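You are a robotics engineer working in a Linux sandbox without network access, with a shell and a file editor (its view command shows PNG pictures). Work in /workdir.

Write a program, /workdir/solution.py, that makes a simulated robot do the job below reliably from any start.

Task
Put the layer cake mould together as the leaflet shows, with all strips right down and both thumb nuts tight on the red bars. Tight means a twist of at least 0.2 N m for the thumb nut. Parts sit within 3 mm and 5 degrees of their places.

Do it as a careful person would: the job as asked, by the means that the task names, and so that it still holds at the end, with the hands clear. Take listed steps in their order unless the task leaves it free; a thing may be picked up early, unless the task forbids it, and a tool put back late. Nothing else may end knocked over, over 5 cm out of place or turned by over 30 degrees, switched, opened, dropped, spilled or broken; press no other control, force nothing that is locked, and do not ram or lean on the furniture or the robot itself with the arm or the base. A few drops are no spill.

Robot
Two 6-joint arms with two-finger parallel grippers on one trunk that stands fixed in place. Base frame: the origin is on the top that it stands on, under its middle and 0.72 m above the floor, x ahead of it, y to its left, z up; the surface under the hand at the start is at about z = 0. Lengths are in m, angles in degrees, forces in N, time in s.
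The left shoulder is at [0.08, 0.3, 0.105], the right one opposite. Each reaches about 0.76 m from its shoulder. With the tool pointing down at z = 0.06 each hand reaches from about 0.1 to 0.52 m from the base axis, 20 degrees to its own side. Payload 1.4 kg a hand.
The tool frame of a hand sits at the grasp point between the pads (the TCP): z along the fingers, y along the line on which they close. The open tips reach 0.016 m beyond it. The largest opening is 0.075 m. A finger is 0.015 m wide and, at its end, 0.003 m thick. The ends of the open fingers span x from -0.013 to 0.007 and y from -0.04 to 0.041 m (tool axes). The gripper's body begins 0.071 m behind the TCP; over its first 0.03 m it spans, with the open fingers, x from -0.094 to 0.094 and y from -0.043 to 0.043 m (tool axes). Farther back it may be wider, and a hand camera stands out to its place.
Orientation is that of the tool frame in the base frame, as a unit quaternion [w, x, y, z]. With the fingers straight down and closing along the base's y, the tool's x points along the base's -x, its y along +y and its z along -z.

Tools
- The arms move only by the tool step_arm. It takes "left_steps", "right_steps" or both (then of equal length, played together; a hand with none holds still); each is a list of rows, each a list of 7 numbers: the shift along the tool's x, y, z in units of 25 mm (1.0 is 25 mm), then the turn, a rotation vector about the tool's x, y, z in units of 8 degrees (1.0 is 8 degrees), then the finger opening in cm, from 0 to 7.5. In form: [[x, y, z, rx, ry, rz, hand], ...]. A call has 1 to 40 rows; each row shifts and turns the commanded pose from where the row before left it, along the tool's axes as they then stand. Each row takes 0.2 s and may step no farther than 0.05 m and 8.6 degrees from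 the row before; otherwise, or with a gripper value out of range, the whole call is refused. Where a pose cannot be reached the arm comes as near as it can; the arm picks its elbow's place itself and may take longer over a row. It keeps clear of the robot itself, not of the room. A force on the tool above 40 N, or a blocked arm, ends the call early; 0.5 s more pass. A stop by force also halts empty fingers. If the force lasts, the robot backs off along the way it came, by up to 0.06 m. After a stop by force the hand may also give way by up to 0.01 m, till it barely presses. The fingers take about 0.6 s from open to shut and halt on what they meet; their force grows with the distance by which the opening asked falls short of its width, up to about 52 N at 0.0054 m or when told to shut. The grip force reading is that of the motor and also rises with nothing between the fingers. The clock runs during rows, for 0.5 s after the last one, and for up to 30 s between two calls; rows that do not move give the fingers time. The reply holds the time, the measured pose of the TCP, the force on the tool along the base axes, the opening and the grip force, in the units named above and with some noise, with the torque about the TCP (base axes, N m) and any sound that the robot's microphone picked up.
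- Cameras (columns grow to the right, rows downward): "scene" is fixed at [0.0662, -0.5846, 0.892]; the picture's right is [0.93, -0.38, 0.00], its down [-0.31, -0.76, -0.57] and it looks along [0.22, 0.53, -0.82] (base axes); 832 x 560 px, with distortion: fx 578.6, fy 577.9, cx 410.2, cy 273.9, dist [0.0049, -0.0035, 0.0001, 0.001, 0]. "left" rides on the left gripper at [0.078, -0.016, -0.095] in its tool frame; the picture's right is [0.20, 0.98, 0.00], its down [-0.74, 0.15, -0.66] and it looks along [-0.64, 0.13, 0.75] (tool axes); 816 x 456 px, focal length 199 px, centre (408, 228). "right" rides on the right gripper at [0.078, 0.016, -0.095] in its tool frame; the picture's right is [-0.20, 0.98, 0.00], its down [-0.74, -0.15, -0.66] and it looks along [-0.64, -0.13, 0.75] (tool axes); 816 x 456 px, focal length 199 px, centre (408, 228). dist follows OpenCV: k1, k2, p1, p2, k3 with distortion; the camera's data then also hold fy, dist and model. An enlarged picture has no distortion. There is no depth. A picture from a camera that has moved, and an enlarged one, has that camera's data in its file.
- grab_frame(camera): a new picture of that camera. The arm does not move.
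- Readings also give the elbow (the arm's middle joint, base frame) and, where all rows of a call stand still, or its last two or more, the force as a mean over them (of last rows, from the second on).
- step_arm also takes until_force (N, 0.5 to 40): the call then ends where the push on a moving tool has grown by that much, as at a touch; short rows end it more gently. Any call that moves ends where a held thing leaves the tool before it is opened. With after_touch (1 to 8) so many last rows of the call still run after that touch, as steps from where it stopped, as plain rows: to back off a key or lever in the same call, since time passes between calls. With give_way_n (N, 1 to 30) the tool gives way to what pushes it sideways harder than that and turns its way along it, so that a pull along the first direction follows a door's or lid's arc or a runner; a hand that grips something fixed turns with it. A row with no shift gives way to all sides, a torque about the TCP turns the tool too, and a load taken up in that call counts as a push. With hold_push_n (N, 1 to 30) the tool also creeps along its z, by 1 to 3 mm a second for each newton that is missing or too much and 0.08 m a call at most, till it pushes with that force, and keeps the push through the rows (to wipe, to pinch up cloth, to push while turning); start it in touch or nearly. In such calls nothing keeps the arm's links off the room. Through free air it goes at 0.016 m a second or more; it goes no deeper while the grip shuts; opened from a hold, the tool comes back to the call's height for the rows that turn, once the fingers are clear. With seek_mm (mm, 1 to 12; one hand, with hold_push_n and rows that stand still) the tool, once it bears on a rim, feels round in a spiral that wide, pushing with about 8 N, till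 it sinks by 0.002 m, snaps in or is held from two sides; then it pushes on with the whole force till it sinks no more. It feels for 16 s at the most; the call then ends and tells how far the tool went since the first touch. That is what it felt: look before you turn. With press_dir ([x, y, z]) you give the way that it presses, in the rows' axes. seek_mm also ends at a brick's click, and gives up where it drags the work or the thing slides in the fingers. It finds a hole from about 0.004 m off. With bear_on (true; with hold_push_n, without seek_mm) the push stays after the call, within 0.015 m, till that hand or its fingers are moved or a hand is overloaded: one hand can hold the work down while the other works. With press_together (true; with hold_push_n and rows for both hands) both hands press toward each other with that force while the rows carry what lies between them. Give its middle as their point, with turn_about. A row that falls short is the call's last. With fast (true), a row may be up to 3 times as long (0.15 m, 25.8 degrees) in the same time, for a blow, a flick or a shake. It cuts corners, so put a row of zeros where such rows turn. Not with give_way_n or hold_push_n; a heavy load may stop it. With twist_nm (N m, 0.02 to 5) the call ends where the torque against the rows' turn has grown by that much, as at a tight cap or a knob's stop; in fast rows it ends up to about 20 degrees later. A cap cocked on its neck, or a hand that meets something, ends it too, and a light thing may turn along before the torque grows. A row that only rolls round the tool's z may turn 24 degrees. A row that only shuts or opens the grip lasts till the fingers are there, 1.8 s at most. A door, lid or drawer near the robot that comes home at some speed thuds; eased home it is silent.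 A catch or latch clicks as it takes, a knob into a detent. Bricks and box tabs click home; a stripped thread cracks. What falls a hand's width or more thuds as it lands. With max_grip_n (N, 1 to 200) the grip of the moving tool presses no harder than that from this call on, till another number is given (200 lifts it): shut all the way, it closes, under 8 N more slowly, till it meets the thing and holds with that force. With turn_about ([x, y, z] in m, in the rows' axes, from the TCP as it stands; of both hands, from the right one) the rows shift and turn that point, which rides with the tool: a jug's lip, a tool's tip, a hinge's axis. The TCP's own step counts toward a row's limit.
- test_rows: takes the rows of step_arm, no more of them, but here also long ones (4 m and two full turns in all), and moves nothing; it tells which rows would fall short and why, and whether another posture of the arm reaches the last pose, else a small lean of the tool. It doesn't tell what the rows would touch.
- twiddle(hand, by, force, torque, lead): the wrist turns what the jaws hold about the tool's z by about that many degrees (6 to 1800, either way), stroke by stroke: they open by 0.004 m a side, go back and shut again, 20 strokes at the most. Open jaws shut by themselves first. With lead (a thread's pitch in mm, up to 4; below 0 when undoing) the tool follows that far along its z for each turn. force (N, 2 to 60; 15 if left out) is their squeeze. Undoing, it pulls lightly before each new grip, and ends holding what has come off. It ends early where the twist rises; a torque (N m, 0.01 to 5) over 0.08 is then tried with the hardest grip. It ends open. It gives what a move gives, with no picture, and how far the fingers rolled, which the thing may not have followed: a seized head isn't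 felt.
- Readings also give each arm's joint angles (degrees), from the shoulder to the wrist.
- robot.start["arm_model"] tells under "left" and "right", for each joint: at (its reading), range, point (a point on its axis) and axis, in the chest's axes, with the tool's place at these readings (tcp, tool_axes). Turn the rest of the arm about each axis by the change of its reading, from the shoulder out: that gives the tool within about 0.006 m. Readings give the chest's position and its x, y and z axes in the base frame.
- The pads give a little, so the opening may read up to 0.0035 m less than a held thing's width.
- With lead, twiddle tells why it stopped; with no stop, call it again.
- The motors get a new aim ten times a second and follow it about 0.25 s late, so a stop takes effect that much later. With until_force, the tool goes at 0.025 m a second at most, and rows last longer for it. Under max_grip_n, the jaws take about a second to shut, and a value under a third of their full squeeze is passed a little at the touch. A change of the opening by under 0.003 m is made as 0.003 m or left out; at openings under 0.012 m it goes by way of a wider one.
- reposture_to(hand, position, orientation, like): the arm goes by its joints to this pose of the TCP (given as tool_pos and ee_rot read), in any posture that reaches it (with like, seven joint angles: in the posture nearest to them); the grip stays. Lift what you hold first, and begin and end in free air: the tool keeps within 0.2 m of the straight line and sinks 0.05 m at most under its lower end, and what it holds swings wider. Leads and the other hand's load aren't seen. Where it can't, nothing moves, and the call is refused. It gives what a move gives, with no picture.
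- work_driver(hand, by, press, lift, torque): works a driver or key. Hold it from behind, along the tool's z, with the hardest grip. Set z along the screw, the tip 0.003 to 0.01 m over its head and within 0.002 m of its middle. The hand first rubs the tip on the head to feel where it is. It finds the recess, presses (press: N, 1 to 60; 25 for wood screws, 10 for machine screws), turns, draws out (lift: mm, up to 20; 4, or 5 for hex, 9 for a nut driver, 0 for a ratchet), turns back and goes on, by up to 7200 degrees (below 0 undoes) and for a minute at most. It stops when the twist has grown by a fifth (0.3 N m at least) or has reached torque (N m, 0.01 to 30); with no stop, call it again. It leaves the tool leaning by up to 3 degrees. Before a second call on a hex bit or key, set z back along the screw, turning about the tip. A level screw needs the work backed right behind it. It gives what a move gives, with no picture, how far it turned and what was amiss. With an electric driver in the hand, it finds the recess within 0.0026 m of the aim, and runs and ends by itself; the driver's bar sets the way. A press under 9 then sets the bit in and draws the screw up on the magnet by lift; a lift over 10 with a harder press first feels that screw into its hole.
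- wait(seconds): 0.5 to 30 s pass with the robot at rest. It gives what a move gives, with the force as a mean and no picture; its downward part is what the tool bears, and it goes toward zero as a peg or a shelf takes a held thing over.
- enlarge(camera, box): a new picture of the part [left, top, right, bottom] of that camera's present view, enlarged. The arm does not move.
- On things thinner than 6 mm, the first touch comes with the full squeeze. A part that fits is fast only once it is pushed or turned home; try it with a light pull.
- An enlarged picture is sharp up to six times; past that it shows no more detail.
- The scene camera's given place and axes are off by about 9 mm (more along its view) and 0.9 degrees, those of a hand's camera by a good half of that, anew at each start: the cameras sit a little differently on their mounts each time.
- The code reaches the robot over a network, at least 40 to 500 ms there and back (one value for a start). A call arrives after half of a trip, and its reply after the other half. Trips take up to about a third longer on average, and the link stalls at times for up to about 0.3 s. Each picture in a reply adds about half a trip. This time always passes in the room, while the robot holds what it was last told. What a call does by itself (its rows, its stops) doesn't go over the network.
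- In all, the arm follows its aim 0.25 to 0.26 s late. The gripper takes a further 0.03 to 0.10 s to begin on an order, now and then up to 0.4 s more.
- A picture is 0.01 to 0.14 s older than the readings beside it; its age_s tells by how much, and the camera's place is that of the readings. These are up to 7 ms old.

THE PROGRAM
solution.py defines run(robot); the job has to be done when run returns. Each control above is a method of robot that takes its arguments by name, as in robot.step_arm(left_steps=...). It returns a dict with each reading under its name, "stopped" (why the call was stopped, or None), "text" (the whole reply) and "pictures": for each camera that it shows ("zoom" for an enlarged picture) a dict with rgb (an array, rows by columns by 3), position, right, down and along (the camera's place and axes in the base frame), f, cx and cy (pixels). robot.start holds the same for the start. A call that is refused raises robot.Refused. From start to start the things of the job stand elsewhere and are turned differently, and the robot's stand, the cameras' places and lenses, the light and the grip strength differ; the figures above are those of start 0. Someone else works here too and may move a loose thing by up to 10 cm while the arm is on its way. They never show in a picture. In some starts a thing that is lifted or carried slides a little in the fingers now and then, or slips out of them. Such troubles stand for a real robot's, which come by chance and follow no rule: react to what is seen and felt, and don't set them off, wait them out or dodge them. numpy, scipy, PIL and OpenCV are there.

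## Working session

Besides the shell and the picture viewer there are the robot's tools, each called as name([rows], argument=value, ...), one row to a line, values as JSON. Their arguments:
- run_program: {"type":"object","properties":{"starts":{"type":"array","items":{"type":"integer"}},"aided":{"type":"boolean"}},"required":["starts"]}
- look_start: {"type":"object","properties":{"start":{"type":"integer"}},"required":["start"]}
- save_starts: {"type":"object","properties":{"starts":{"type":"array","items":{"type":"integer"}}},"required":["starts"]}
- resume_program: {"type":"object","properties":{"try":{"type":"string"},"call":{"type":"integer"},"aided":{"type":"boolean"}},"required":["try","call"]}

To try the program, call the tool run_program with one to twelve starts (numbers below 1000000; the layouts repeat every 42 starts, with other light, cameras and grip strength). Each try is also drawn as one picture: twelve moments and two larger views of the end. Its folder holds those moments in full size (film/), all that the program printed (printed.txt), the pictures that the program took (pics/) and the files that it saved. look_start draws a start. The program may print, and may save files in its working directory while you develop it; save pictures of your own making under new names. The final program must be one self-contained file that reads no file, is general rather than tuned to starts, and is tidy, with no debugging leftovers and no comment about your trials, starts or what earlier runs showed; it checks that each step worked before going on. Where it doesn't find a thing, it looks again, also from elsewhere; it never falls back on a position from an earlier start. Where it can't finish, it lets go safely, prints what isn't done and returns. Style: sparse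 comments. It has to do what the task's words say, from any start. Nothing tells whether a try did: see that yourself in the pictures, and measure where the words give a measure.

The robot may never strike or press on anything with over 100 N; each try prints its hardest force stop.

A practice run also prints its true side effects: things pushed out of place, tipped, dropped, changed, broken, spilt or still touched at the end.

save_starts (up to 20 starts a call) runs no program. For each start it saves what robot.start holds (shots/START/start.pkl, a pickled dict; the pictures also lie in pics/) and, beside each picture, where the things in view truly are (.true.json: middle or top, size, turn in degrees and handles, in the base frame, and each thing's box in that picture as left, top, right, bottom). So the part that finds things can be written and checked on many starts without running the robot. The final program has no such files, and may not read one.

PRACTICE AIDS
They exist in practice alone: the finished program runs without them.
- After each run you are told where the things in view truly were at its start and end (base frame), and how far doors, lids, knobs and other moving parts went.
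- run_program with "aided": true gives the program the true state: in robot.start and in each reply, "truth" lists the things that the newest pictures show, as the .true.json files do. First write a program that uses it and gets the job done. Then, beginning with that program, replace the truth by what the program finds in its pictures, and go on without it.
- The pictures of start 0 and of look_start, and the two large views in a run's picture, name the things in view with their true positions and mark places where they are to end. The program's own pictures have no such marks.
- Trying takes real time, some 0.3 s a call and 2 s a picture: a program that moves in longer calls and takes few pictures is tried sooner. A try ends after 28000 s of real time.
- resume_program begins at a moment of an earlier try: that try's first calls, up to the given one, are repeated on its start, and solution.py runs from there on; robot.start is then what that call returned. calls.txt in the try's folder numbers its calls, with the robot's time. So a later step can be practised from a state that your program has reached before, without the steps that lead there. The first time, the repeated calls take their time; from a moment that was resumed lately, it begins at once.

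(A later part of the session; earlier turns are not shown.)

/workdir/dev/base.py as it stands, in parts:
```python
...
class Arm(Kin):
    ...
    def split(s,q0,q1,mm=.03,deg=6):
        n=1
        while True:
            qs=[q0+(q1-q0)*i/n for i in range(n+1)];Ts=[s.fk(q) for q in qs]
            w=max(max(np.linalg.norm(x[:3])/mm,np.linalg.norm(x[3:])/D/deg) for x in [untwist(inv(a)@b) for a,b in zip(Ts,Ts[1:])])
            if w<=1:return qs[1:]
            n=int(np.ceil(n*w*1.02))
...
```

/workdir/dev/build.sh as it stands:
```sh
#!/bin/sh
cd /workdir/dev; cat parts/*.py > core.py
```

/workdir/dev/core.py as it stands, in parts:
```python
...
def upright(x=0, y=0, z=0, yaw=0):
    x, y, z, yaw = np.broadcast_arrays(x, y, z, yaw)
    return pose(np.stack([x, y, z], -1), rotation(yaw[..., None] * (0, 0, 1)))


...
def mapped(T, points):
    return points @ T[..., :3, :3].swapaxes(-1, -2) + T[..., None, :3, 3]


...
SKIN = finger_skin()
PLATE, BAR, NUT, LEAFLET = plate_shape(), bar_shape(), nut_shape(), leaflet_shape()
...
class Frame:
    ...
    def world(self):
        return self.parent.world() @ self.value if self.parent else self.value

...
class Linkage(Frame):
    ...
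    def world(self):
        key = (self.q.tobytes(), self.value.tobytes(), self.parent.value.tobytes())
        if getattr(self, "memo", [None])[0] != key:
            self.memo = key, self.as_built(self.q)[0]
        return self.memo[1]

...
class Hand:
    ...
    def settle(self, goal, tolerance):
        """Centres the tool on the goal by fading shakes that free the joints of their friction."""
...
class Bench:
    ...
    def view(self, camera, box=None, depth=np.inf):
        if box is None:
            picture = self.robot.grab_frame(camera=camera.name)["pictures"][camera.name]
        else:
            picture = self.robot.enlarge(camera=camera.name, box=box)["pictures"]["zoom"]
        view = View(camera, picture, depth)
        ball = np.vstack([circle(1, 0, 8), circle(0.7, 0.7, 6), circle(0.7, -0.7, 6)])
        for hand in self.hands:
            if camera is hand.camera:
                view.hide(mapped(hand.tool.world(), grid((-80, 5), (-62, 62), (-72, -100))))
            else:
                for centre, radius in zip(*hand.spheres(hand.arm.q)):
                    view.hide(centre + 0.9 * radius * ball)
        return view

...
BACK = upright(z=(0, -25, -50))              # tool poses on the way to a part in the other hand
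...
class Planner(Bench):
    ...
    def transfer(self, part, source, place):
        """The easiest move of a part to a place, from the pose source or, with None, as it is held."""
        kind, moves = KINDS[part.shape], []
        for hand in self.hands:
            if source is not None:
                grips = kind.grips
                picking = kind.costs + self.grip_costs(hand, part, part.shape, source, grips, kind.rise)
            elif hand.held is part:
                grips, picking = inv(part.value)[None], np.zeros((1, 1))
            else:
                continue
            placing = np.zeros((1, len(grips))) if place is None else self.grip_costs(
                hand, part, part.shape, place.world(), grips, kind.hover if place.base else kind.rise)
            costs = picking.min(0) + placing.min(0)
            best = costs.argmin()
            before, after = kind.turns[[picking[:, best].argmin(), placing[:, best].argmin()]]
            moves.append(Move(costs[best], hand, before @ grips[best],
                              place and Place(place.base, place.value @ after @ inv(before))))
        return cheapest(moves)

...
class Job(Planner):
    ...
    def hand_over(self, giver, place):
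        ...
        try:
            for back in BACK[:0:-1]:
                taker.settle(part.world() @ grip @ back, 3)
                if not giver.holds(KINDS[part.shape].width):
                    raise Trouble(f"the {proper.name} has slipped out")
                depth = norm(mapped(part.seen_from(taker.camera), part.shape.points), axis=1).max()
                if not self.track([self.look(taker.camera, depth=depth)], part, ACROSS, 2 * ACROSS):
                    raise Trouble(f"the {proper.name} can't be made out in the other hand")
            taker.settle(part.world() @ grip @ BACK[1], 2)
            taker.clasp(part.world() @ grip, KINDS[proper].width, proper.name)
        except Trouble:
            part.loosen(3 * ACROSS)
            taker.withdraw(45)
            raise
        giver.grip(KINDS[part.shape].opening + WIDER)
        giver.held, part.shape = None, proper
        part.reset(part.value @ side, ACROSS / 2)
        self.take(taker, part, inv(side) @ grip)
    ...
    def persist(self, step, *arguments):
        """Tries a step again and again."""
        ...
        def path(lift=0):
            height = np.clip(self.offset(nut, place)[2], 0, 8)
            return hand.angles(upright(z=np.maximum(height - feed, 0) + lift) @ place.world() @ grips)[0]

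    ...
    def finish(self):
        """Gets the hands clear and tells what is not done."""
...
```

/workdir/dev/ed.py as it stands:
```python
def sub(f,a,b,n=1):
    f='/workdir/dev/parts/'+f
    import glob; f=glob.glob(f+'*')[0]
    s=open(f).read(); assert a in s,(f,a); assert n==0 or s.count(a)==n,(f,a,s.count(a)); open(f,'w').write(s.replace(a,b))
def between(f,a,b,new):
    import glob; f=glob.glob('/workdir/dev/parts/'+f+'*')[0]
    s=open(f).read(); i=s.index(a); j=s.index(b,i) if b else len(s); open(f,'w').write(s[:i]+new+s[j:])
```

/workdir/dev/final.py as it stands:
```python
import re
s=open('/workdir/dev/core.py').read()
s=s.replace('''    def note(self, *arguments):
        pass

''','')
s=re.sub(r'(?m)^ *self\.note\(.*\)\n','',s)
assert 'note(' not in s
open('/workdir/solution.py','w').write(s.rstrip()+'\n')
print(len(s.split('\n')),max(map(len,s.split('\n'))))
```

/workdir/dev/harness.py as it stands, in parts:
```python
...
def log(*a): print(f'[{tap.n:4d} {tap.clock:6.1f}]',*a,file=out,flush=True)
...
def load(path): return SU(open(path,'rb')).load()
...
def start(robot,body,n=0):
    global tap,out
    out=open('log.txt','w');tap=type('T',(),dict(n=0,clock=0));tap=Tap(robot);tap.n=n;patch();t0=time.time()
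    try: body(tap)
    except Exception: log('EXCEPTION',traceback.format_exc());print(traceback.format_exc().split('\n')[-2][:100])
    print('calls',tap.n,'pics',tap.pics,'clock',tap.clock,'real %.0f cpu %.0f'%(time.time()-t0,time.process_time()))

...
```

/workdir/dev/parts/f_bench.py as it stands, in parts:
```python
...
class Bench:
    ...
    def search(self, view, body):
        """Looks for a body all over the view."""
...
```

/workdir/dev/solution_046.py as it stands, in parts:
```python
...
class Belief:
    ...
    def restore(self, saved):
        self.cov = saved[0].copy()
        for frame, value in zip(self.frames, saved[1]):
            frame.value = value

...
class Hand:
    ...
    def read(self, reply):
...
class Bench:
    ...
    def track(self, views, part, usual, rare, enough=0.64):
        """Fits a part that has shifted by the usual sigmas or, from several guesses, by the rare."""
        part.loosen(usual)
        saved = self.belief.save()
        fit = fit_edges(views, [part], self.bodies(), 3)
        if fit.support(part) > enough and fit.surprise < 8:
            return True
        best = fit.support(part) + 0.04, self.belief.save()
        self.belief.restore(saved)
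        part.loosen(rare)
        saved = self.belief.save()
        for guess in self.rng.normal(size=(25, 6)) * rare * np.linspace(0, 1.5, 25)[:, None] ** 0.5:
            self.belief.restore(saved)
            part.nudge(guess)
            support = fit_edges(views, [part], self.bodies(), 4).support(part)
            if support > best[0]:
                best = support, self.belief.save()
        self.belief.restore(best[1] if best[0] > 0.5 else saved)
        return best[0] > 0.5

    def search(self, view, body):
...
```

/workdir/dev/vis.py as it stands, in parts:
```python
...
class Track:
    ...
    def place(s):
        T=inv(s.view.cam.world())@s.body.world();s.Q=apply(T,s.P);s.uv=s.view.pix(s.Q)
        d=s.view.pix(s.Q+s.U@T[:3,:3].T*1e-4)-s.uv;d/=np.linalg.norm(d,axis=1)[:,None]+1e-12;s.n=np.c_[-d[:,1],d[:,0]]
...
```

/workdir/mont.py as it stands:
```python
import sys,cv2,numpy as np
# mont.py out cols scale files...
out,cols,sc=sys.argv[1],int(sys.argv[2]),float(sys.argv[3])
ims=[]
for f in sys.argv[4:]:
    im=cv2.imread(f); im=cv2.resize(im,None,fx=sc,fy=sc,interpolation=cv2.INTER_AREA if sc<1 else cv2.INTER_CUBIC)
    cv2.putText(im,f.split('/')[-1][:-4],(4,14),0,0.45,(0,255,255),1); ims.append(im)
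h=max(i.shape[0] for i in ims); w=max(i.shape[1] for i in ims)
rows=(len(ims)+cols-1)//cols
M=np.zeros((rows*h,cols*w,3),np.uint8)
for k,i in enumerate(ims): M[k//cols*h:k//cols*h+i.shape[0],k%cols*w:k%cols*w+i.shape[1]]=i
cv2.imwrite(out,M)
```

```bash
cd /workdir; d=runs/051_start71; grep -E "^\[ (76[3-9]|77[0-2]) " $d/log.txt | cut -c1-200; head -40 $d/log.txt | grep -vE "confirm |swing" | cut -c1-180; python mont.py tmp/m.jpg 2 0.7 $d/o0758_track0.jpg $d/o0764_track0.jpg $d/o0766_track0.jpg $d/film/$(ls $d/film | tail -1)
```

```text
[ 763 1161.2]   follow left miss [-0.02 -0.09 -0.27  0.29 -0.03 -0.34] [ 1.62 -0.05  0.77  0.04  0.03 -0.4 ] F [-3.2  0.5 -2.4] gap 54.2
[ 763 1161.2]   settle left [ 1.6  -0.03  0.77  0.04  0.03 -0.4 ]
[ 764 1161.2]   track thumb nut moved [ 2.11 -0.43  1.26 -1.12  0.09 -1.25] 0.68/86
[ 765 1164.3]   settle left [ 0.31  0.36 -0.07 -0.02  0.01 -0.31]
[ 766 1164.3]   track thumb nut moved [ 0.16 -0.3  -0.63 -1.66  0.02 -0.86] 0.71/86
[ 766 1164.3]   settle left [ 0.66  0.11  0.05 -0.6  -1.26  0.01]
[ 767 1166.9]   follow left miss [-0.06 -0.2  -0.38 -0.32 -0.06 -0.04] [ 3.52 -2.14  1.51  0.42  0.26 -0.8 ] F [-1.4  1.9  0.8] gap 54.2
[ 769 1169.1]   grip left 0 gap 26.9 53.6
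[ 770 1170.3]   grip right 42 gap 42.5 0.2
[ 771 1172.5]   follow right miss [0.03 0.33 0.17 0.23 0.17 0.17] [ 0.24 -2.47 -2.11  0.72 -0.09 -0.02] F [ 2.8 -0.9 -2.9] gap 42.5
[ 772 1174.5]   follow left miss [-0.02 -0.   -0.52  0.33 -0.68  0.04] [ 4.01  0.03  0.58 -0.07  0.67 -0.12] F [-6.4 -0.1 -5.1] gap 26.9
[ 772 1174.5] plan NUT inf left lean 31 [ 0.04 -9.23 12.36] to base plate [-88.   0.  63.]
[ 772 1174.5] PRINT Once more: the thumb nut can't be set down as it is held
[ 772 1174.5] SNAPSHOT recover
[ 587    0.0] plan NUT 4.80 right lean 25 [-5.15 -2.97 18.57] to base plate [88.  0. 63.]
[ 587    0.0] SNAPSHOT install
[ 587    0.0] plan NUT 4.80 right lean 25 [-5.15 -2.97 18.57] to base plate [88.  0. 63.]
[ 589  827.6]   follow left miss [ 0.03 -0.42 -0.22  0.01 -0.02 -0.19] [ 0.78 -0.02  2.03 -0.05  0.62 -0.2 ] F [-0.7 -0.4  1.4] gap 20.3
[ 590  829.0]   follow right miss [ 0.08  0.26 -0.05 -0.19 -0.02  0.06] [ 0.61 -0.99 -1.2  -0.01 -0.03  0.02] F [-1.2  0.4 -3.6] gap 37.8
[ 592  831.3]   follow right miss [ 0.04 -0.04 -0.97  0.65  0.18  0.03] [ 3.2  -0.32  4.07 -0.05  0.4  -0.04] F [-0.8  0.1  0.7] gap 37.8
[ 594  834.2]   follow right miss [-0.07  0.95 -0.33 -0.14 -0.27 -0.12] [-2.14 -0.23 -6.39  0.08 -0.54  0.12] F [6.  3.5 2. ] gap 44.1
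[ 596  837.0]   settle right [-0.08  0.43 -1.3  -0.02 -0.05 -0.09]
[ 597  839.0]   follow right miss [ 0.05 -0.09  0.02 -0.18 -0.02  0.05] [ 0.86 -0.8   0.53  0.11  0.22 -0.03] F [-1.2 -1.1  2.9] gap 44.1
[ 598  840.3]   grip right 0 gap 26.9 53.2
[ 599  841.9]   follow right miss [-0.03 -0.04  1.5  -1.07 -0.   -0.02] [-4.23  0.93 -5.39 -0.13 -0.37  0.04] F [7.  5.2 2.2] gap 26.9
[ 600  845.3]   follow right miss [ 0.14 -0.54 -0.47 -0.59  0.22  0.17] [ 7.3  -2.45  5.35  0.33  1.57 -0.24] F [8.1 5.  2.2] gap 26.9
[ 602  847.4]   follow right miss [ 0.   -0.44 -0.17 -0.11  0.31  0.12] [ 2.76 -0.52  3.27  0.43  0.6  -0.37] F [2.2 3.  0. ] gap 26.9
[ 604  850.7]   follow left miss [-0.03  0.25  0.    0.17  0.07  0.1 ] [-0.97  0.44 -1.7  -0.22 -0.36  0.12] F [-2.   0.7 -1.4] gap 20.3
[ 607  850.7]   track thumb nut moved [-0.81 -0.65  0.12 -0.74  1.11 -0.17] 0.84/72 0.36/38
[ 608  854.2]   follow right miss [-0.05 -0.25 -0.29 -0.15  0.12 -0.24] [ 2.74 -1.18  2.39  0.48  0.42 -0.06] F [4.4 5.4 1.6] gap 26.9
[ 610  859.1]   settle right [ 0.06  0.55 -0.93 -0.08 -0.06  0.11]
[ 612  859.1]   track thumb nut moved [-1.06 -0.33  0.43 -0.13  0.51 -0.07] 0.78/73 0.67/28
[ 614  865.5]   settle right [-0.44 -0.03  1.58  0.02 -0.03  0.05]
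[ 616  865.5]   track thumb nut moved [-0.18 -0.13  0.09  0.01  0.59 -0.02] 0.79/73 0.68/27
[ 617  869.9]   follow right miss [-0.05 -0.13  0.8  -0.84  0.19 -0.07] [-0.3   0.48 -2.62  0.02  0.24 -0.05] F [1.6 2.6 4.6] gap 26.9
[ 617  869.9] lowered thumb nut off [-0.97  0.14  7.42 -0.14  0.16  0.08] F [1.6 2.6 4.6] gap 26.9
[ 618  871.1]   follow right miss [ 0.    0.03  1.81 -1.86  0.16  0.02] [-3.18  0.41 -7.38 -0.06  0.16 -0.02] F [3.4 3.7 6.5] gap 26.9
[ 618  871.1] lowered thumb nut off [-0.63  0.2   7.42 -0.04  0.15  0.05] F [3.4 3.7 6.5] gap 26.9
[ 620  871.1]   track thumb nut moved [ 0.15 -0.06 -0.14 -0.01  0.98 -0.01] 0.81/72 0.55/23
```

View /workdir/tmp/m.jpg

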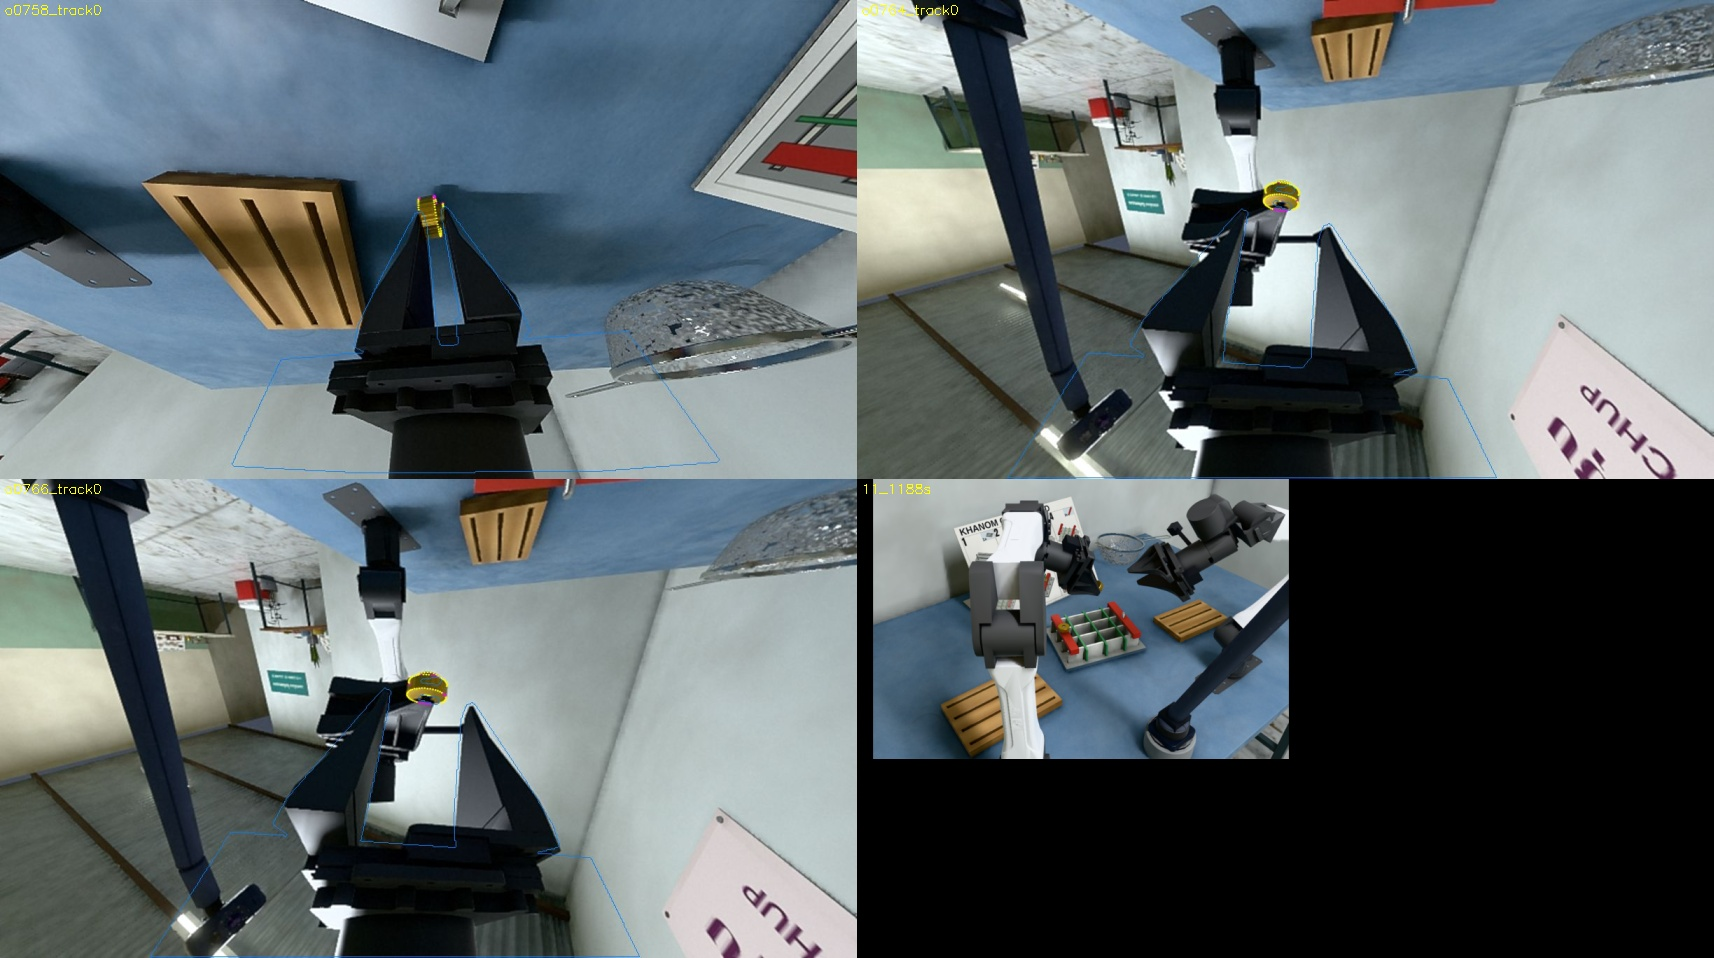

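```bash
cd /workdir; cat > /tmp/e.py <<'E'
from ed import *
sub('g','''        for hand in self.hands:
            if source is not None:
                grips = kind.grips
''','''        for hand in self.hands:
            if source is not None:
                grips, lift = kind.grips, 0
''')
sub('g','''                grips, picking = inv(part.value)[None], np.zeros((1, 1))
''','''                grips, picking = inv(part.value)[None], np.zeros((1, 1))
                lift = max(0, 2 - mapped(grips[0], SKIN)[:, 2].min())   # where the fingers stand out below it
''')
sub('g','''                hand, part, part.shape, place.world(), grips, kind.hover if place.base else kind.rise)
            costs = picking''','''                hand, part, part.shape, upright(z=lift) @ place.world(), grips, kind.hover if place.base else kind.rise)
            costs = picking''')
E
PYTHONPATH=/workdir/dev python /tmp/e.py; dev/build.sh; awk 'length>120' dev/core.py; cat > solution.py <<'E'
import sys,pickle; sys.path.insert(0,'/workdir/dev')
import harness as H, core
from core import *
def body(tap):
    job=H.load('/workdir/runs/051_start71/state0772.pkl')
    part=job.hands[0].held;place=job.places[NUT][0]
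    H.log('result',job.persist(job.install,part,place))
    job.persist(job.screw,part,place)
    job.finish()
def run(robot): H.start(robot,body,772)
E
tail -3 runs/051_start71/calls.txt
```

```text
782 1185.8 s step_arm
783 1187.0 s step_arm
784 1188.2 s step_arm
```

resume_program(try="051_start71", call=772, aided=true)

```text
start 71: the program ran to its end; ended at 1432 s after 122 calls; force stops 0; side effects: none; picture: runs/052_start71/film.png
truly, at the start (base frame, m): mould base plate middle [0.358, -0.092, 0.039], turned 75.0 degrees; long mould strip middle [0.236, 0.226, 0.031], turned -89.0 degrees; long mould strip middle [0.276, 0.227, 0.031], turned -89.0 degrees; long mould strip middle [0.316, 0.227, 0.031], turned -89.0 degrees; long mould strip middle [0.356, 0.228, 0.031], turned -89.0 degrees; cross mould strip middle [0.215, -0.374, 0.029], turned -96.0 degrees; cross mould strip middle [0.255, -0.378, 0.029], turned -96.0 degrees; cross mould strip middle [0.295, -0.382, 0.029], turned -96.0 degrees; clamp bar middle [0.394, -0.379, 0.008], turned -94.0 degrees; clamp bar middle [0.453, -0.4, 0.008], turned -89.0 degrees; thumb nut middle [0.535, -0.106, 0.008], turned -121.0 degrees; thumb nut middle [0.536, -0.031, 0.008], turned -98.0 degrees; long strip holder middle [0.296, 0.227, 0.011], turned -89.0 degrees; cross strip holder middle [0.255, -0.378, 0.011], turned -96.0 degrees; leaflet middle [0.682, -0.093, 0.133], turned -87.0 degrees; sieve middle [0.67, -0.54, 0.046], turned -100.0 degrees
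truly, at the end (base frame, m): mould base plate middle [0.358, -0.091, 0.039], turned 75.0 degrees; long mould strip middle [0.292, -0.074, 0.031], turned -105.0 degrees; long mould strip middle [0.423, -0.109, 0.031], turned 75.0 degrees; long mould strip middle [0.336, -0.085, 0.031], turned -105.0 degrees; long mould strip middle [0.379, -0.097, 0.031], turned 75.0 degrees; cross mould strip middle [0.372, -0.038, 0.033], turned -15.0 degrees; cross mould strip middle [0.343, -0.144, 0.033], turned -15.0 degrees; cross mould strip middle [0.357, -0.091, 0.033], turned -15.0 degrees; clamp bar middle [0.38, -0.007, 0.055], turned -15.0 degrees; clamp bar middle [0.335, -0.177, 0.055], turned -15.0 degrees; thumb nut middle [0.335, -0.176, 0.071], turned 123.0 degrees; thumb nut middle [0.38, -0.006, 0.071], turned 174.0 degrees; cross strip holder middle [0.255, -0.378, 0.011], turned -96.0 degrees; long strip holder middle [0.295, 0.227, 0.011], turned -89.0 degrees
calls 894 pics 29 clock 1431.7 real 372 cpu 23
```

```bash
cd /workdir; d=$(ls -d runs/05*_start71 | tail -1); grep -vE "confirm |follow|swing|  grip|bar clamp" $d/log.txt | cut -c1-200 | tail -50
```

```text
[ 772    0.0] SNAPSHOT install
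[ 772    0.0] plan NUT 1.04 left lean 31 [ 0.04 -9.23 12.36] to base plate [-88.   0.  63.]
[ 780 1195.5] PRINT Once more: the thumb nut has slipped out
[ 780 1195.5] SNAPSHOT recover
[ 783 1200.0] SNAPSHOT install
[ 788 1204.9]   CONFIRM-NOT scene base plate blur 0.3 sup 0.35 chi 11 moved [-0.  0.  0.  0.  0. -0.] b0.42/177 c0.02/206 c0.83/230 t0.02/110 l0.31/143 l0.19/157 l0.06/141 l0.12/143 c0.28/192 c0.70/19
[ 791 1208.8]   guesses 0.69 NUT 0.85/116+0.82/122 chi2 [ 381. -395.    8.] t0 | 0.60 UPTURNED_NUT 0.76/123+0.74/122 chi1 [ 384. -400.    8.] t180
[ 791 1208.8] located NUT None [ 380.71 -395.07    8.01] tilt 0 truth ([0.389, -0.389, 0.008], 0)
[ 792 1208.8]   guesses 0.63 NUT 0.70/112+0.84/120 chi0 [ 381. -395.    8.] t1 | 0.42 UPTURNED_NUT 0.44/124+0.73/121 chi5 [ 384. -399.    8.] t180
[ 792 1208.8] located NUT None [ 380.7  -395.01    7.98] tilt 1 truth ([0.389, -0.389, 0.008], 0)
[ 795 1215.7] plan NUT 0.75 right lean 0 [-0.25 -0.43 20.  ] to base plate [-88.   0.  63.]
[ 800 1223.8]   settle right [ 0.93 -1.75  2.    0.21  0.35  0.05]
[ 811 1236.3]   track thumb nut moved [-0.42 -0.79  0.4   0.16  0.3  -0.  ] 0.78/68 0.53/33
[ 813 1242.3]   settle right [ 0.05 -0.62 -1.02 -0.28  0.01 -0.  ]
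[ 815 1242.3]   track thumb nut moved [-0.19 -0.    0.23  0.16  0.81 -0.  ] 0.80/68 0.65/27
[ 816 1245.8] lowered thumb nut off [-0.28  0.36  6.9   0.04 -0.    0.11] F [ 2.7 -0.5  4.8] gap 28.5
[ 817 1247.2] lowered thumb nut off [-0.19  0.38  6.6   0.07 -0.    0.08] F [6.  2.3 9.5] gap 28.5
[ 819 1247.2]   track thumb nut moved [-0.3  -0.06  0.33  0.46  0.4   0.  ] 0.77/68 0.77/28
[ 819 1247.2] seen thumb nut off [0.23 0.   7.37 0.3  0.27 0.04] F [6.  2.3 9.5] gap 28.5 truth [0.335, -0.177, 0.078] 157.0 0 [0.07, 0.086]
[ 824 1252.3]   track thumb nut moved [ 0.07  0.04  0.03  0.24 -0.16 -0.01] 0.81/108 0.73/86
[ 824 1252.3] released thumb nut off [ 0.18 -0.02  7.53  0.35 -0.14  0.02] F [ 0.1  0.6 -1.2] gap 43.7 truth [0.335, -0.177, 0.078] 157.0 0 [0.07, 0.086]
[ 824 1252.3] result True
[ 824 1252.3] SNAPSHOT screw
[ 824 1252.3] plan stroke right 24 lean 0
[ 833 1264.6] stroke thumb nut off [-0.25 -0.08  7.02 -0.28 -0.13  0.04] F [3.4 2.7 2.2] gap 43.7 truth [0.335, -0.177, 0.078] 157.0 0 [0.07, 0.086]
[ 834 1267.5]   settle right [ 0.31  0.07  0.62 -0.16 -0.02 -0.  ]
[ 839 1281.7] stroke thumb nut off [-0.29 -0.08  6.08 -0.16 -0.17  0.04] F [2.7 1.9 1.1] gap 44.1 truth [0.335, -0.177, 0.078] -72.0 0 [0.07, 0.086]
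[ 839 1281.7]   settle right [-0.41 -0.95  1.76 -0.7  -0.47  0.03]
[ 844 1298.1] stroke thumb nut off [-0.31 -0.11  5.36 -0.08 -0.24  0.04] F [2.8 2.2 0.9] gap 44.1 truth [0.335, -0.177, 0.077] 63.0 0 [0.069, 0.085]
[ 844 1298.1]   settle right [-0.15  0.12  1.63 -0.45 -0.42  0.05]
[ 849 1313.9] stroke thumb nut off [-0.31 -0.14  4.66  0.06 -0.33  0.04] F [2.1 2.2 1.8] gap 44.1 truth [0.335, -0.177, 0.076] -162.0 0 [0.068, 0.084]
[ 849 1313.9]   settle right [-0.43  0.97  2.25 -0.27 -0.22 -0.09]
[ 854 1330.2] stroke thumb nut off [-0.29 -0.17  3.87  0.17 -0.44  0.05] F [5.6 3.6 2.4] gap 44.1 truth [0.335, -0.177, 0.075] -28.0 0 [0.067, 0.083]
[ 854 1330.2]   settle right [ 0.75  0.36  1.22 -0.46 -0.08  0.37]
[ 859 1345.7] stroke thumb nut off [-0.27 -0.15  3.1   0.28 -0.55  0.05] F [1.2 1.1 0.6] gap 44.1 truth [0.335, -0.177, 0.074] 108.0 0 [0.066, 0.082]
[ 859 1345.7]   settle right [ 0.2   0.02 -0.29  0.    0.01  0.12]
[ 864 1360.4] stroke thumb nut off [-0.24 -0.16  2.21  0.38 -0.61  0.05] F [5.3 4.4 2.9] gap 44.1 truth [0.335, -0.177, 0.074] -117.0 0 [0.066, 0.082]
[ 864 1360.4]   settle right [-0.46  0.82 -0.6  -0.23 -0.2   0.03]
[ 869 1374.7] stroke thumb nut off [-0.24 -0.17  1.8   0.39 -0.75  0.05] F [4.1 2.2 1.7] gap 44.1 truth [0.335, -0.177, 0.073] 17.0 0 [0.065, 0.081]
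[ 869 1374.7]   settle right [ 0.48  0.1  -0.31 -0.06  0.16  0.32]
[ 874 1389.4] stroke thumb nut off [-0.21 -0.17  1.19  0.45 -0.83  0.05] F [3.1 1.9 1.2] gap 44.1 truth [0.335, -0.177, 0.072] 153.0 0 [0.064, 0.08]
[ 874 1389.4]   settle right [-0.02 -0.22 -1.43 -0.18 -0.06  0.1 ]
[ 879 1403.7] stroke thumb nut off [-0.17 -0.15  0.5   0.43 -1.05  0.05] F [2.7 2.5 2.2] gap 44.1 truth [0.335, -0.177, 0.071] -72.0 0 [0.063, 0.079]
[ 879 1403.7]   settle right [ 1.19  0.19 -0.95 -0.18  0.07  0.33]
[ 881 1412.3] TEXT step_arm stopped in row 24 (right hand): the torque grew by the amount asked; the commanded pose is now the measured one []
[ 885 1418.1] stroke thumb nut off [-0.13 -0.08 -0.13  0.49 -1.12  0.05] F [4.6 3.7 2. ] gap 44.1 truth [0.335, -0.177, 0.071] 127.0 0 [0.063, 0.079]
[ 886 1421.2]   settle right [ 0.7  -0.3  -0.29  0.12 -0.18 -1.28]
[ 888 1424.0] TEXT step_arm stopped in row 3 (right hand): the torque grew by the amount asked; the commanded pose is now the measured one []
[ 894 1431.7] PRINT Not done: 2 of the 2 thumb nuts.
```

```bash
cd /workdir; cat > /tmp/e.py <<'E'
from ed import *
sub('h','''            taker.settle(part.world() @ grip @ BACK[1], 2)
''','''            for back in BACK[1::-1]:
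                taker.settle(part.world() @ grip @ back, 2)
''')
E
PYTHONPATH=/workdir/dev python /tmp/e.py; dev/build.sh; cat > solution.py <<'E'
import sys,pickle; sys.path.insert(0,'/workdir/dev')
import harness as H, core
from core import *
def body(tap):
    job=H.load('/workdir/runs/051_start71/state0757.pkl')
    part=job.hands[1].held;place=job.places[NUT][0]
    H.log('result',job.persist(job.install,part,place))
    job.finish()
def run(robot): H.start(robot,body,757)
E
```

```text
(no output)
```

resume_program(try="051_start71", call=757, aided=true)

```text
start 71: the program ran to its end; ended at 1223 s after 51 calls; force stops 0; side effects: none; picture: runs/053_start71/film.png
truly, at the start (base frame, m): mould base plate middle [0.358, -0.092, 0.039], turned 75.0 degrees; long mould strip middle [0.236, 0.226, 0.031], turned -89.0 degrees; long mould strip middle [0.276, 0.227, 0.031], turned -89.0 degrees; long mould strip middle [0.316, 0.227, 0.031], turned -89.0 degrees; long mould strip middle [0.356, 0.228, 0.031], turned -89.0 degrees; cross mould strip middle [0.215, -0.374, 0.029], turned -96.0 degrees; cross mould strip middle [0.255, -0.378, 0.029], turned -96.0 degrees; cross mould strip middle [0.295, -0.382, 0.029], turned -96.0 degrees; clamp bar middle [0.394, -0.379, 0.008], turned -94.0 degrees; clamp bar middle [0.453, -0.4, 0.008], turned -89.0 degrees; thumb nut middle [0.535, -0.106, 0.008], turned -121.0 degrees; thumb nut middle [0.536, -0.031, 0.008], turned -98.0 degrees; long strip holder middle [0.296, 0.227, 0.011], turned -89.0 degrees; cross strip holder middle [0.255, -0.378, 0.011], turned -96.0 degrees; leaflet middle [0.682, -0.093, 0.133], turned -87.0 degrees; sieve middle [0.67, -0.54, 0.046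], turned -100.0 degrees
truly, at the end (base frame, m): mould base plate middle [0.357, -0.092, 0.039], turned 75.0 degrees; long mould strip middle [0.292, -0.073, 0.031], turned -105.0 degrees; long mould strip middle [0.422, -0.109, 0.031], turned 75.0 degrees; long mould strip middle [0.336, -0.085, 0.031], turned -105.0 degrees; long mould strip middle [0.379, -0.097, 0.031], turned 75.0 degrees; cross mould strip middle [0.372, -0.038, 0.033], turned -15.0 degrees; cross mould strip middle [0.343, -0.144, 0.033], turned -15.0 degrees; cross mould strip middle [0.357, -0.091, 0.033], turned -15.0 degrees; clamp bar middle [0.38, -0.007, 0.055], turned -16.0 degrees; clamp bar middle [0.334, -0.176, 0.055], turned -15.0 degrees; thumb nut middle [0.334, -0.177, 0.078], turned 38.0 degrees; thumb nut middle [0.381, -0.007, 0.071], turned 173.0 degrees; cross strip holder middle [0.255, -0.378, 0.011], turned -96.0 degrees; long strip holder middle [0.295, 0.227, 0.011], turned -89.0 degrees
calls 808 pics 14 clock 1223.0 real 115 cpu 16
```

```bash
cd /workdir; d=$(ls -d runs/05*_start71 | tail -1); grep -vE "confirm |swing|bar clamp" $d/log.txt | cut -c1-200 | head -50; cat > solution.py <<'E'
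import sys,pickle; sys.path.insert(0,'/workdir/dev')
import harness as H, core
from core import *
def body(tap):
    job=H.load('/workdir/runs/050_start67/state0225.pkl');job.overview.depth=np.inf
    part=job.hands[0].held;place=job.snap[1]
    H.log('result',job.persist(job.install,part,place))
    job.finish()
def run(robot): H.start(robot,body,225)
E
```

```text
[ 757    0.0] SNAPSHOT install
[ 757    0.0] plan TIPPED_NUT 0.00 right lean 0 [-1.01 -0.02 33.53] to
[ 757    0.0] SNAPSHOT hand_over
[ 758    0.0]   TRACK-WIDE thumb nut moved [-0.43 -0.59  5.24 -1.05 -0.28 -0.12] 0.66/48
[ 758    0.0] plan meeting [ 13.65  18.63 104.7   47.    15.27  99.52] [ -3.47 -10.01   9.  ]
[ 759 1154.3]   follow right miss [-0.09 -0.11  0.07 -0.1  -0.02 -0.04] [ 0.47  0.03  0.29  0.14  0.03 -0.05] F [-1.2 -0.8 -3.1] gap 15.2
[ 762 1157.7]   follow right miss [-0.07 -0.08 -0.12  0.49 -0.94 -0.38] [-3.38  1.06  1.35 -0.2  -0.91  0.09] F [-0.6  0.  -2.1] gap 15.2
[ 764 1160.7]   follow left miss [ 0.03 -0.11  0.19 -0.09 -0.12 -0.19] [-0.    0.3   0.37 -0.    0.15 -0.19] F [-0.6  5.6 -1.9] gap 54.2
[ 764 1160.7]   settle left [-0.02  0.32  0.36 -0.    0.15 -0.19]
[ 765 1160.7]   track thumb nut moved [ 1.24  0.22 -4.22 -0.71  0.81 -0.67] 0.76/81
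[ 767 1166.2]   settle left [-0.45 -0.6  -0.57  0.03 -0.06  0.37]
[ 768 1166.2]   track thumb nut moved [-0.85 -0.07 -2.   -1.79 -0.12 -0.57] 0.79/88
[ 770 1171.4]   settle left [-0.67  1.34  0.88 -0.14 -0.05 -0.19]
[ 772 1176.6]   settle left [ 1.27 -0.65 -0.94  0.25  0.12  0.07]
[ 773 1177.7]   follow left miss [-0.02  0.13  0.19 -0.44  0.01  0.08] [-0.11  1.09 -0.21  0.07 -0.03  0.17] F [-1.5  4.2  0.3] gap 54.2
[ 774 1178.9]   grip left 0 gap 28.9 53.0
[ 775 1180.1]   grip right 42 gap 42.5 0.0
[ 776 1182.1]   follow right miss [-0.2   0.4  -0.53  0.51  0.41 -0.55] [ 1.43 -1.15  1.   -0.01  0.36  0.13] F [-5.7  3.  -0.6] gap 42.5
[ 777 1184.3]   follow left miss [ 0.22 -0.54  0.    0.87  0.22  0.24] [-0.76 -0.98  2.11 -0.13 -0.02 -0.06] F [ 3.6 -5.6 -0.6] gap 28.9
[ 777 1184.3] plan NUT 1.37 left lean 30 [-2.88 -4.99 17.11] to base plate [-88.   0.  63.]
[ 779 1186.8]   follow right miss [ 0.03  0.07 -0.03 -0.09  0.17  0.21] [ 0.51  0.21 -0.16 -0.16  0.05 -0.18] F [ 1.6 -1.2  2.1] gap 42.5
[ 781 1190.3]   follow left miss [ 0.08 -0.14 -1.41  0.33 -0.01 -0.13] [ 7.35  0.81  5.99 -0.05  1.21 -0.22] F [ 4.8 -8.1  3.2] gap 28.9
[ 783 1193.0]   follow right miss [ 0.09 -0.27 -0.07  0.18  0.01  0.2 ] [-0.55 -0.51  1.15 -0.03  0.16 -0.11] F [-1.9  0.6 -3.9] gap 42.5
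[ 786 1193.0]   track thumb nut moved [ 0.28  0.34 -0.71 -0.83 -0.43 -0.16] 0.81/79 0.61/36
[ 787 1196.5]   follow left miss [-0.04  0.72 -0.13 -0.71 -0.15  0.  ] [ 0.38  0.03 -5.72 -0.13  0.13  0.04] F [ 0.8 -1.8  0.8] gap 28.9
[ 789 1201.4]   settle left [ 0.08 -0.02 -1.2  -0.15  0.12 -0.04]
[ 791 1201.4]   track thumb nut moved [-0.16  0.02 -0.04 -0.19  0.63  0.01] 0.80/79 0.70/33
[ 793 1207.4]   settle left [ 0.   -0.53 -5.92 -0.34  0.36  0.05]
[ 795 1207.4]   track thumb nut moved [-0.08 -0.02 -0.07 -0.22  0.7  -0.01] 0.80/79 0.70/33
[ 796 1210.2]   follow left miss [ 0.18 -0.19  0.85 -0.73  0.05  0.09] [-1.23  1.61 -1.89 -0.04  0.06 -0.06] F [ 3.8 -9.4  3.4] gap 28.5
[ 796 1210.2] lowered thumb nut off [-1.4   0.65  7.38 -0.04  0.04  0.02] F [ 3.8 -9.4  3.4] gap 28.5
[ 797 1211.8]   follow left miss [-0.01  0.32  1.09 -1.06  0.07  0.15] [-3.91 -0.35 -6.73  0.08 -0.35  0.16] F [ 4.3 -7.5  3.6] gap 28.5
[ 797 1211.8] lowered thumb nut off [ 0.29 -0.26  7.23  0.32 -0.16 -0.2 ] F [ 4.3 -7.5  3.6] gap 28.5
[ 799 1211.8]   track thumb nut moved [-0.11 -0.1   0.14 -0.54 -0.22 -0.06] 0.80/81 0.70/34
[ 799 1211.8] seen thumb nut off [ 0.18  0.35  7.72  0.1  -0.21 -0.12] F [ 4.3 -7.5  3.6] gap 28.5 truth [0.334, -0.177, 0.078] 38.0 0 [0.07, 0.086]
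[ 801 1215.3]   grip left 44 gap 43.7 0.1
[ 802 1216.7]   follow left miss [ 0.03  0.49  0.47  0.18 -0.   -0.03] [-5.77  0.21 -5.33 -0.02 -1.13 -0.04] F [-4.9  6.5 -2. ] gap 43.7
[ 804 1216.7]   track thumb nut moved [ 0.08  0.01  0.02 -0.   -0.29 -0.01] 0.78/119 0.64/87
[ 804 1216.7] released thumb nut off [ 0.11  0.06  7.43  0.05 -0.37 -0.25] F [-4.9  6.5 -2. ] gap 43.7 truth [0.334, -0.177, 0.078] 38.0 0 [0.07, 0.086]
[ 804 1216.7] result True
[ 806 1221.0]   follow left miss [ 0.14 -0.22 -0.2  -0.08  0.06  0.01] [ 1.12  0.28  1.31  0.    0.5  -0.11] F [ 1.7 -1.1  3.1] gap 43.7
[ 808 1223.0]   follow right miss [-0.01 -0.31 -0.03 -0.01  0.01 -0.  ] [ 0.04  0.09  1.   -0.01  0.35 -0.01] F [-1.9  2.1 -3. ] gap 42.5
[ 808 1223.0] PRINT Not done: 2 of the 2 thumb nuts.
```

resume_program(try="050_start67", call=225, aided=true)

```text
start 67: the program ran to its end; ended at 432 s after 47 calls; force stops 0; side effects: none; picture: runs/054_start67/film.png
truly, at the start (base frame, m): mould base plate middle [0.404, 0.039, 0.039], turned -164.0 degrees; long mould strip middle [0.162, 0.365, 0.031], turned -99.0 degrees; long mould strip middle [0.201, 0.358, 0.031], turned -99.0 degrees; long mould strip middle [0.241, 0.352, 0.031], turned -99.0 degrees; long mould strip middle [0.28, 0.345, 0.031], turned -99.0 degrees; cross mould strip middle [0.141, -0.218, 0.029], turned -92.0 degrees; cross mould strip middle [0.181, -0.219, 0.029], turned -92.0 degrees; cross mould strip middle [0.221, -0.22, 0.029], turned -92.0 degrees; clamp bar middle [0.317, -0.238, 0.008], turned -88.0 degrees; clamp bar middle [0.4, -0.208, 0.008], turned -62.0 degrees; thumb nut middle [0.485, 0.279, 0.008], turned 172.0 degrees; thumb nut middle [0.366, 0.228, 0.008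], turned -122.0 degrees; long strip holder middle [0.221, 0.355, 0.011], turned -99.0 degrees; cross strip holder middle [0.181, -0.219, 0.011], turned -92.0 degrees; sieve middle [0.67, -0.39, 0.046], turned -100.0 degrees; leaflet middle [0.68, 0.074, 0.133], turned -90.0 degrees
truly, at the end (base frame, m): mould base plate middle [0.404, 0.039, 0.039], turned -164.0 degrees; long mould strip middle [0.423, -0.026, 0.031], turned 16.0 degrees; long mould strip middle [0.201, 0.358, 0.031], turned -99.0 degrees; long mould strip middle [0.397, 0.061, 0.031], turned 16.0 degrees; long mould strip middle [0.41, 0.018, 0.031], turned -164.0 degrees; cross mould strip middle [0.141, -0.218, 0.029], turned -92.0 degrees; cross mould strip middle [0.181, -0.219, 0.029], turned -92.0 degrees; cross mould strip middle [0.221, -0.22, 0.029], turned -92.0 degrees; clamp bar middle [0.317, -0.238, 0.008], turned -88.0 degrees; clamp bar middle [0.4, -0.208, 0.008], turned -62.0 degrees; thumb nut middle [0.485, 0.279, 0.008], turned 172.0 degrees; thumb nut middle [0.366, 0.228, 0.008], turned -122.0 degrees; long strip holder middle [0.221, 0.355, 0.011], turned -99.0 degrees; cross strip holder middle [0.181, -0.219, 0.011], turned -92.0 degrees
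calls 272 pics 12 clock 432.2 real 106 cpu 27
```

```bash
cd /workdir; d=$(ls -d runs/05*_start67 | tail -1); grep -vE "confirm |swing|bar clamp" $d/log.txt | cut -c1-200 | head -50
```

```text
[ 225    0.0] SNAPSHOT install
[ 225    0.0] plan FLAT_LONG 0.00 left lean 10 [26.61  0.03 16.26] to
[ 225    0.0] SNAPSHOT hand_over
[ 226    0.0]   TRACK-WIDE long strip moved [ 1.56  0.01 -0.06  0.38 -0.42 -0.02] 0.64/227
[ 226    0.0] plan meeting [ 70.81  -7.74 114.62  45.49 138.74 -59.17] [-34.93 -20.01   2.5 ]
[ 227  356.3]   follow left miss [-0.06 -0.15  0.08  0.58 -0.19 -0.05] [-2.03 -1.78  1.03  0.24 -0.47  0.1 ] F [-0.1 -0.7 -2.8] gap 42.8
[ 230  359.7]   follow left miss [ 0.04  0.06 -0.22 -0.33  0.53  0.13] [-0.38 -2.46  0.68  0.56 -0.26  0.47] F [ 1.4 -2.7  0.9] gap 42.8
[ 232  362.6]   follow right miss [-0.16 -0.44  0.32 -0.6  -0.16  0.17] [ 1.14 -0.62  1.32 -0.08  0.48  0.38] F [-3.1 -1.6 -0.2] gap 30.2
[ 232  362.6]   settle right [ 1.14 -0.62  1.32 -0.08  0.48  0.38]
[ 233  362.6]   TRACK-WIDE long strip moved [ 1.76  1.28  0.51  0.72  0.27 -0.85] 0.53/245
[ 234  367.8]   settle right [-0.08 -2.41 -0.27 -0.02  0.11  0.3 ]
[ 235  367.8]   TRACK-WIDE long strip moved [ 0.63 -0.15 -0.49  0.02 -0.06 -0.67] 0.52/256
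[ 236  373.1]   settle right [ 0.13 -0.49  0.05  0.11 -0.15  0.02]
[ 238  378.2]   settle right [-1.12  0.68 -0.81 -0.06 -0.32 -0.18]
[ 239  379.3]   follow right miss [-0.09  0.1  -0.04  0.01 -0.05  0.3 ] [ 0.08  0.43  0.2   0.    0.03 -0.39] F [-3.7 -1.5 -0.8] gap 30.2
[ 240  380.4]   grip right 0 gap 4.2 53.6
[ 241  381.6]   grip left 70 gap 70.0 0.0
[ 242  383.6]   follow left miss [ 0.16  0.12 -0.22  0.57  0.38  0.41] [-0.95 -0.21  1.05  0.09 -0.38 -0.05] F [ 2.1  3.3 -2.1] gap 70.0
[ 243  385.8]   follow right miss [-0.13 -0.1  -0.84  0.58 -0.57 -0.19] [ 3.55 -3.51  2.38  0.41  0.43  0.45] F [-4.9  0.5 -3. ] gap 3.9
[ 243  385.8] plan LONG 0.20 right lean 30 [-35.04  -0.    42.15] to base plate [ 0.  22.5  9. ]
[ 245  388.9]   follow left miss [ 0.1  -0.35 -0.25 -0.07 -0.1  -0.3 ] [ 1.15  0.33  1.8  -0.12  0.67 -0.39] F [-1.3  0.1 -2.6] gap 70.0
[ 248  392.5]   follow right miss [-0.01 -0.3   0.3  -0.28  0.1   0.18] [ 0.73  0.22  0.9   0.05  0.29 -0.27] F [-3.7 -5.2 -4.3] gap 3.9
[ 250  395.5]   follow left miss [ 0.07 -0.48  0.2   0.09  0.02  0.3 ] [-0.63  1.29  2.25  0.11  0.15  0.24] F [-2.6 -0.2 -4.6] gap 70.0
[ 253  395.5]   TRACK-WIDE long strip moved [-3.77 -0.12 -1.6  -0.06  1.18  0.01] 0.46/127 0.60/306
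[ 254  404.0]   follow right miss [-0.06  0.17 -0.65 -0.06  0.03 -0.29] [ 3.73 -1.14  0.49  0.2   0.46  0.09] F [0.1 0.7 2. ] gap 3.9
[ 256  408.8]   settle right [ 0.05 -0.61 -0.74 -0.07  0.18 -0.02]
[ 258  408.8]   TRACK-WIDE long strip moved [ 0.25  0.05 -0.77  0.11  0.09  0.05] 0.36/128 0.57/305
[ 259  415.9]   follow right miss [-0.01  0.06  0.24 -0.4  -0.11 -0.05] [-0.49 -0.37 -1.25  0.14  0.03  0.01] F [ 1.  -0.4  4.2] gap 3.9
[ 259  415.9] lowered long strip off [-0.11 -0.74 -0.65 -0.1   0.04 -0.12] F [ 1.  -0.4  4.2] gap 3.9
[ 260  417.3]   follow right miss [-0.14  0.65  0.72 -1.14  0.    0.05] [-3.14  0.84 -7.03 -0.19 -0.19 -0.1 ] F [3.3 4.1 7.1] gap 3.9
[ 260  417.3] lowered long strip off [-0.74  0.97 -0.88  0.12 -0.18  0.17] F [3.3 4.1 7.1] gap 3.9
[ 262  417.3]   TRACK-WIDE long strip moved [ 0.05 -0.1  -0.38  0.06  0.32 -0.02] 0.36/83 0.56/233
[ 262  417.3] seen long strip off [-0.44 -0.03 -0.57  0.16  0.08  0.14] F [3.3 4.1 7.1] gap 3.9 truth [0.397, 0.061, 0.031] 16.0 0 [0.009, 0.053]
[ 264  422.8]   grip right 20 gap 19.9 0.0
[ 265  424.6]   follow right miss [ 0.05  0.09 -0.19  0.59 -0.    0.07] [-1.5   0.48  0.42 -0.21 -0.41  0.11] F [ 0.4 -0.4 -3. ] gap 19.9
[ 267  424.6]   track long strip moved [-0.02 -0.02 -0.12  0.04  0.03 -0.01] 0.46/237 0.57/242
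[ 267  424.6] released long strip off [-0.28 -0.09 -0.22 -0.22  0.03  0.15] F [ 0.4 -0.4 -3. ] gap 19.9 truth [0.397, 0.061, 0.031] 16.0 0 [0.009, 0.053]
[ 267  424.6] result True
[ 268  427.1]   follow right miss [ 0.13 -0.36 -0.14  0.38  0.07  0.04] [ 0.52 -0.2   3.48  0.07  0.14  0.04] F [-1.5 -0.9 -2.5] gap 19.9
[ 270  429.8]   follow right miss [-0.19  0.1  -0.09  0.11 -0.11  0.  ] [-0.08  0.34  0.05  0.04 -0.13 -0.18] F [ 2.9 -0.5  2.5] gap 19.9
[ 272  432.2]   follow left miss [ 0.18 -0.48 -0.39  0.09  0.32 -0.01] [ 0.96 -0.42  2.77  0.28  0.77 -0.18] F [ 0.3 -1.6  1.1] gap 70.0
[ 272  432.2] PRINT Not done: 4 of the 4 long strips.
[ 272  432.2] PRINT Not done: 3 of the 3 cross strips.
[ 272  432.2] PRINT Not done: 2 of the 2 clamp bars.
[ 272  432.2] PRINT Not done: 2 of the 2 thumb nuts.
```

```bash
cd /workdir; python - <<'E'
import glob,re,numpy as np,collections
D=collections.defaultdict(list)
for f in sorted(glob.glob('runs/03[5-9]_*/log.txt')+glob.glob('runs/04[57]_*/log.txt')):
    for l in open(f):
        m=re.search(r'\]\s+(track|TRACK-WIDE)( NOT)? (\w+ \w+) moved \[(.*?)\] (.*)',l)
        if m:
            ps=[tuple(map(float,p.split('/'))) for p in m[5].split()]
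            s=sum(a*b for a,b in ps)/max(1,sum(b for a,b in ps))
            D[m[3]].append(s)
            if m[2] or s<.5: print(f[5:16],l.strip()[:150],'%.2f'%s)
for k,v in D.items(): print(k,len(v),np.percentile(v,[.5,1,5,25,50]).round(2))
E
```

```text
035_start18 [ 233  404.7]   TRACK-WIDE NOT long strip moved [ 0.14 -0.35  0.09 -0.46  0.22  0.15] 0.26/136 0.54/204 0.43
036_start36 [ 301  497.6]   TRACK-WIDE long strip moved [0.04 0.01 0.04 0.05 0.06 0.01] 0.68/108 0.40/223 0.49
long strip 721 [0.52 0.53 0.57 0.62 0.67]
cross strip 361 [0.57 0.59 0.65 0.72 0.77]
clamp bar 202 [0.63 0.66 0.71 0.77 0.79]
thumb nut 188 [0.57 0.58 0.65 0.71 0.74]
```

```bash
cd /workdir; cat > /tmp/e.py <<'E'
from ed import *
sub('f','''        self.belief.restore(best[1] if best[0] > 0.5 else saved)
        return best[0] > 0.5
''','''        self.belief.restore(best[1] if best[0] > 0.45 else saved)
        return best[0] > 0.45
''')
E
PYTHONPATH=/workdir/dev python /tmp/e.py; cd dev; ./build.sh; python final.py; cd ..; awk 'length>120' solution.py; wc -l solution.py; python -m pyflakes solution.py 2>/dev/null; python -c "import ast;ast.parse(open('solution.py').read())"; grep -n "note\|open(" solution.py; cp solution.py dev/solution_055.py; cp -r dev/parts dev/parts_055; diff dev/solution_046.py solution.py | grep -c '^[<>]'
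```

```text
1874 120
1873 solution.py
90
```

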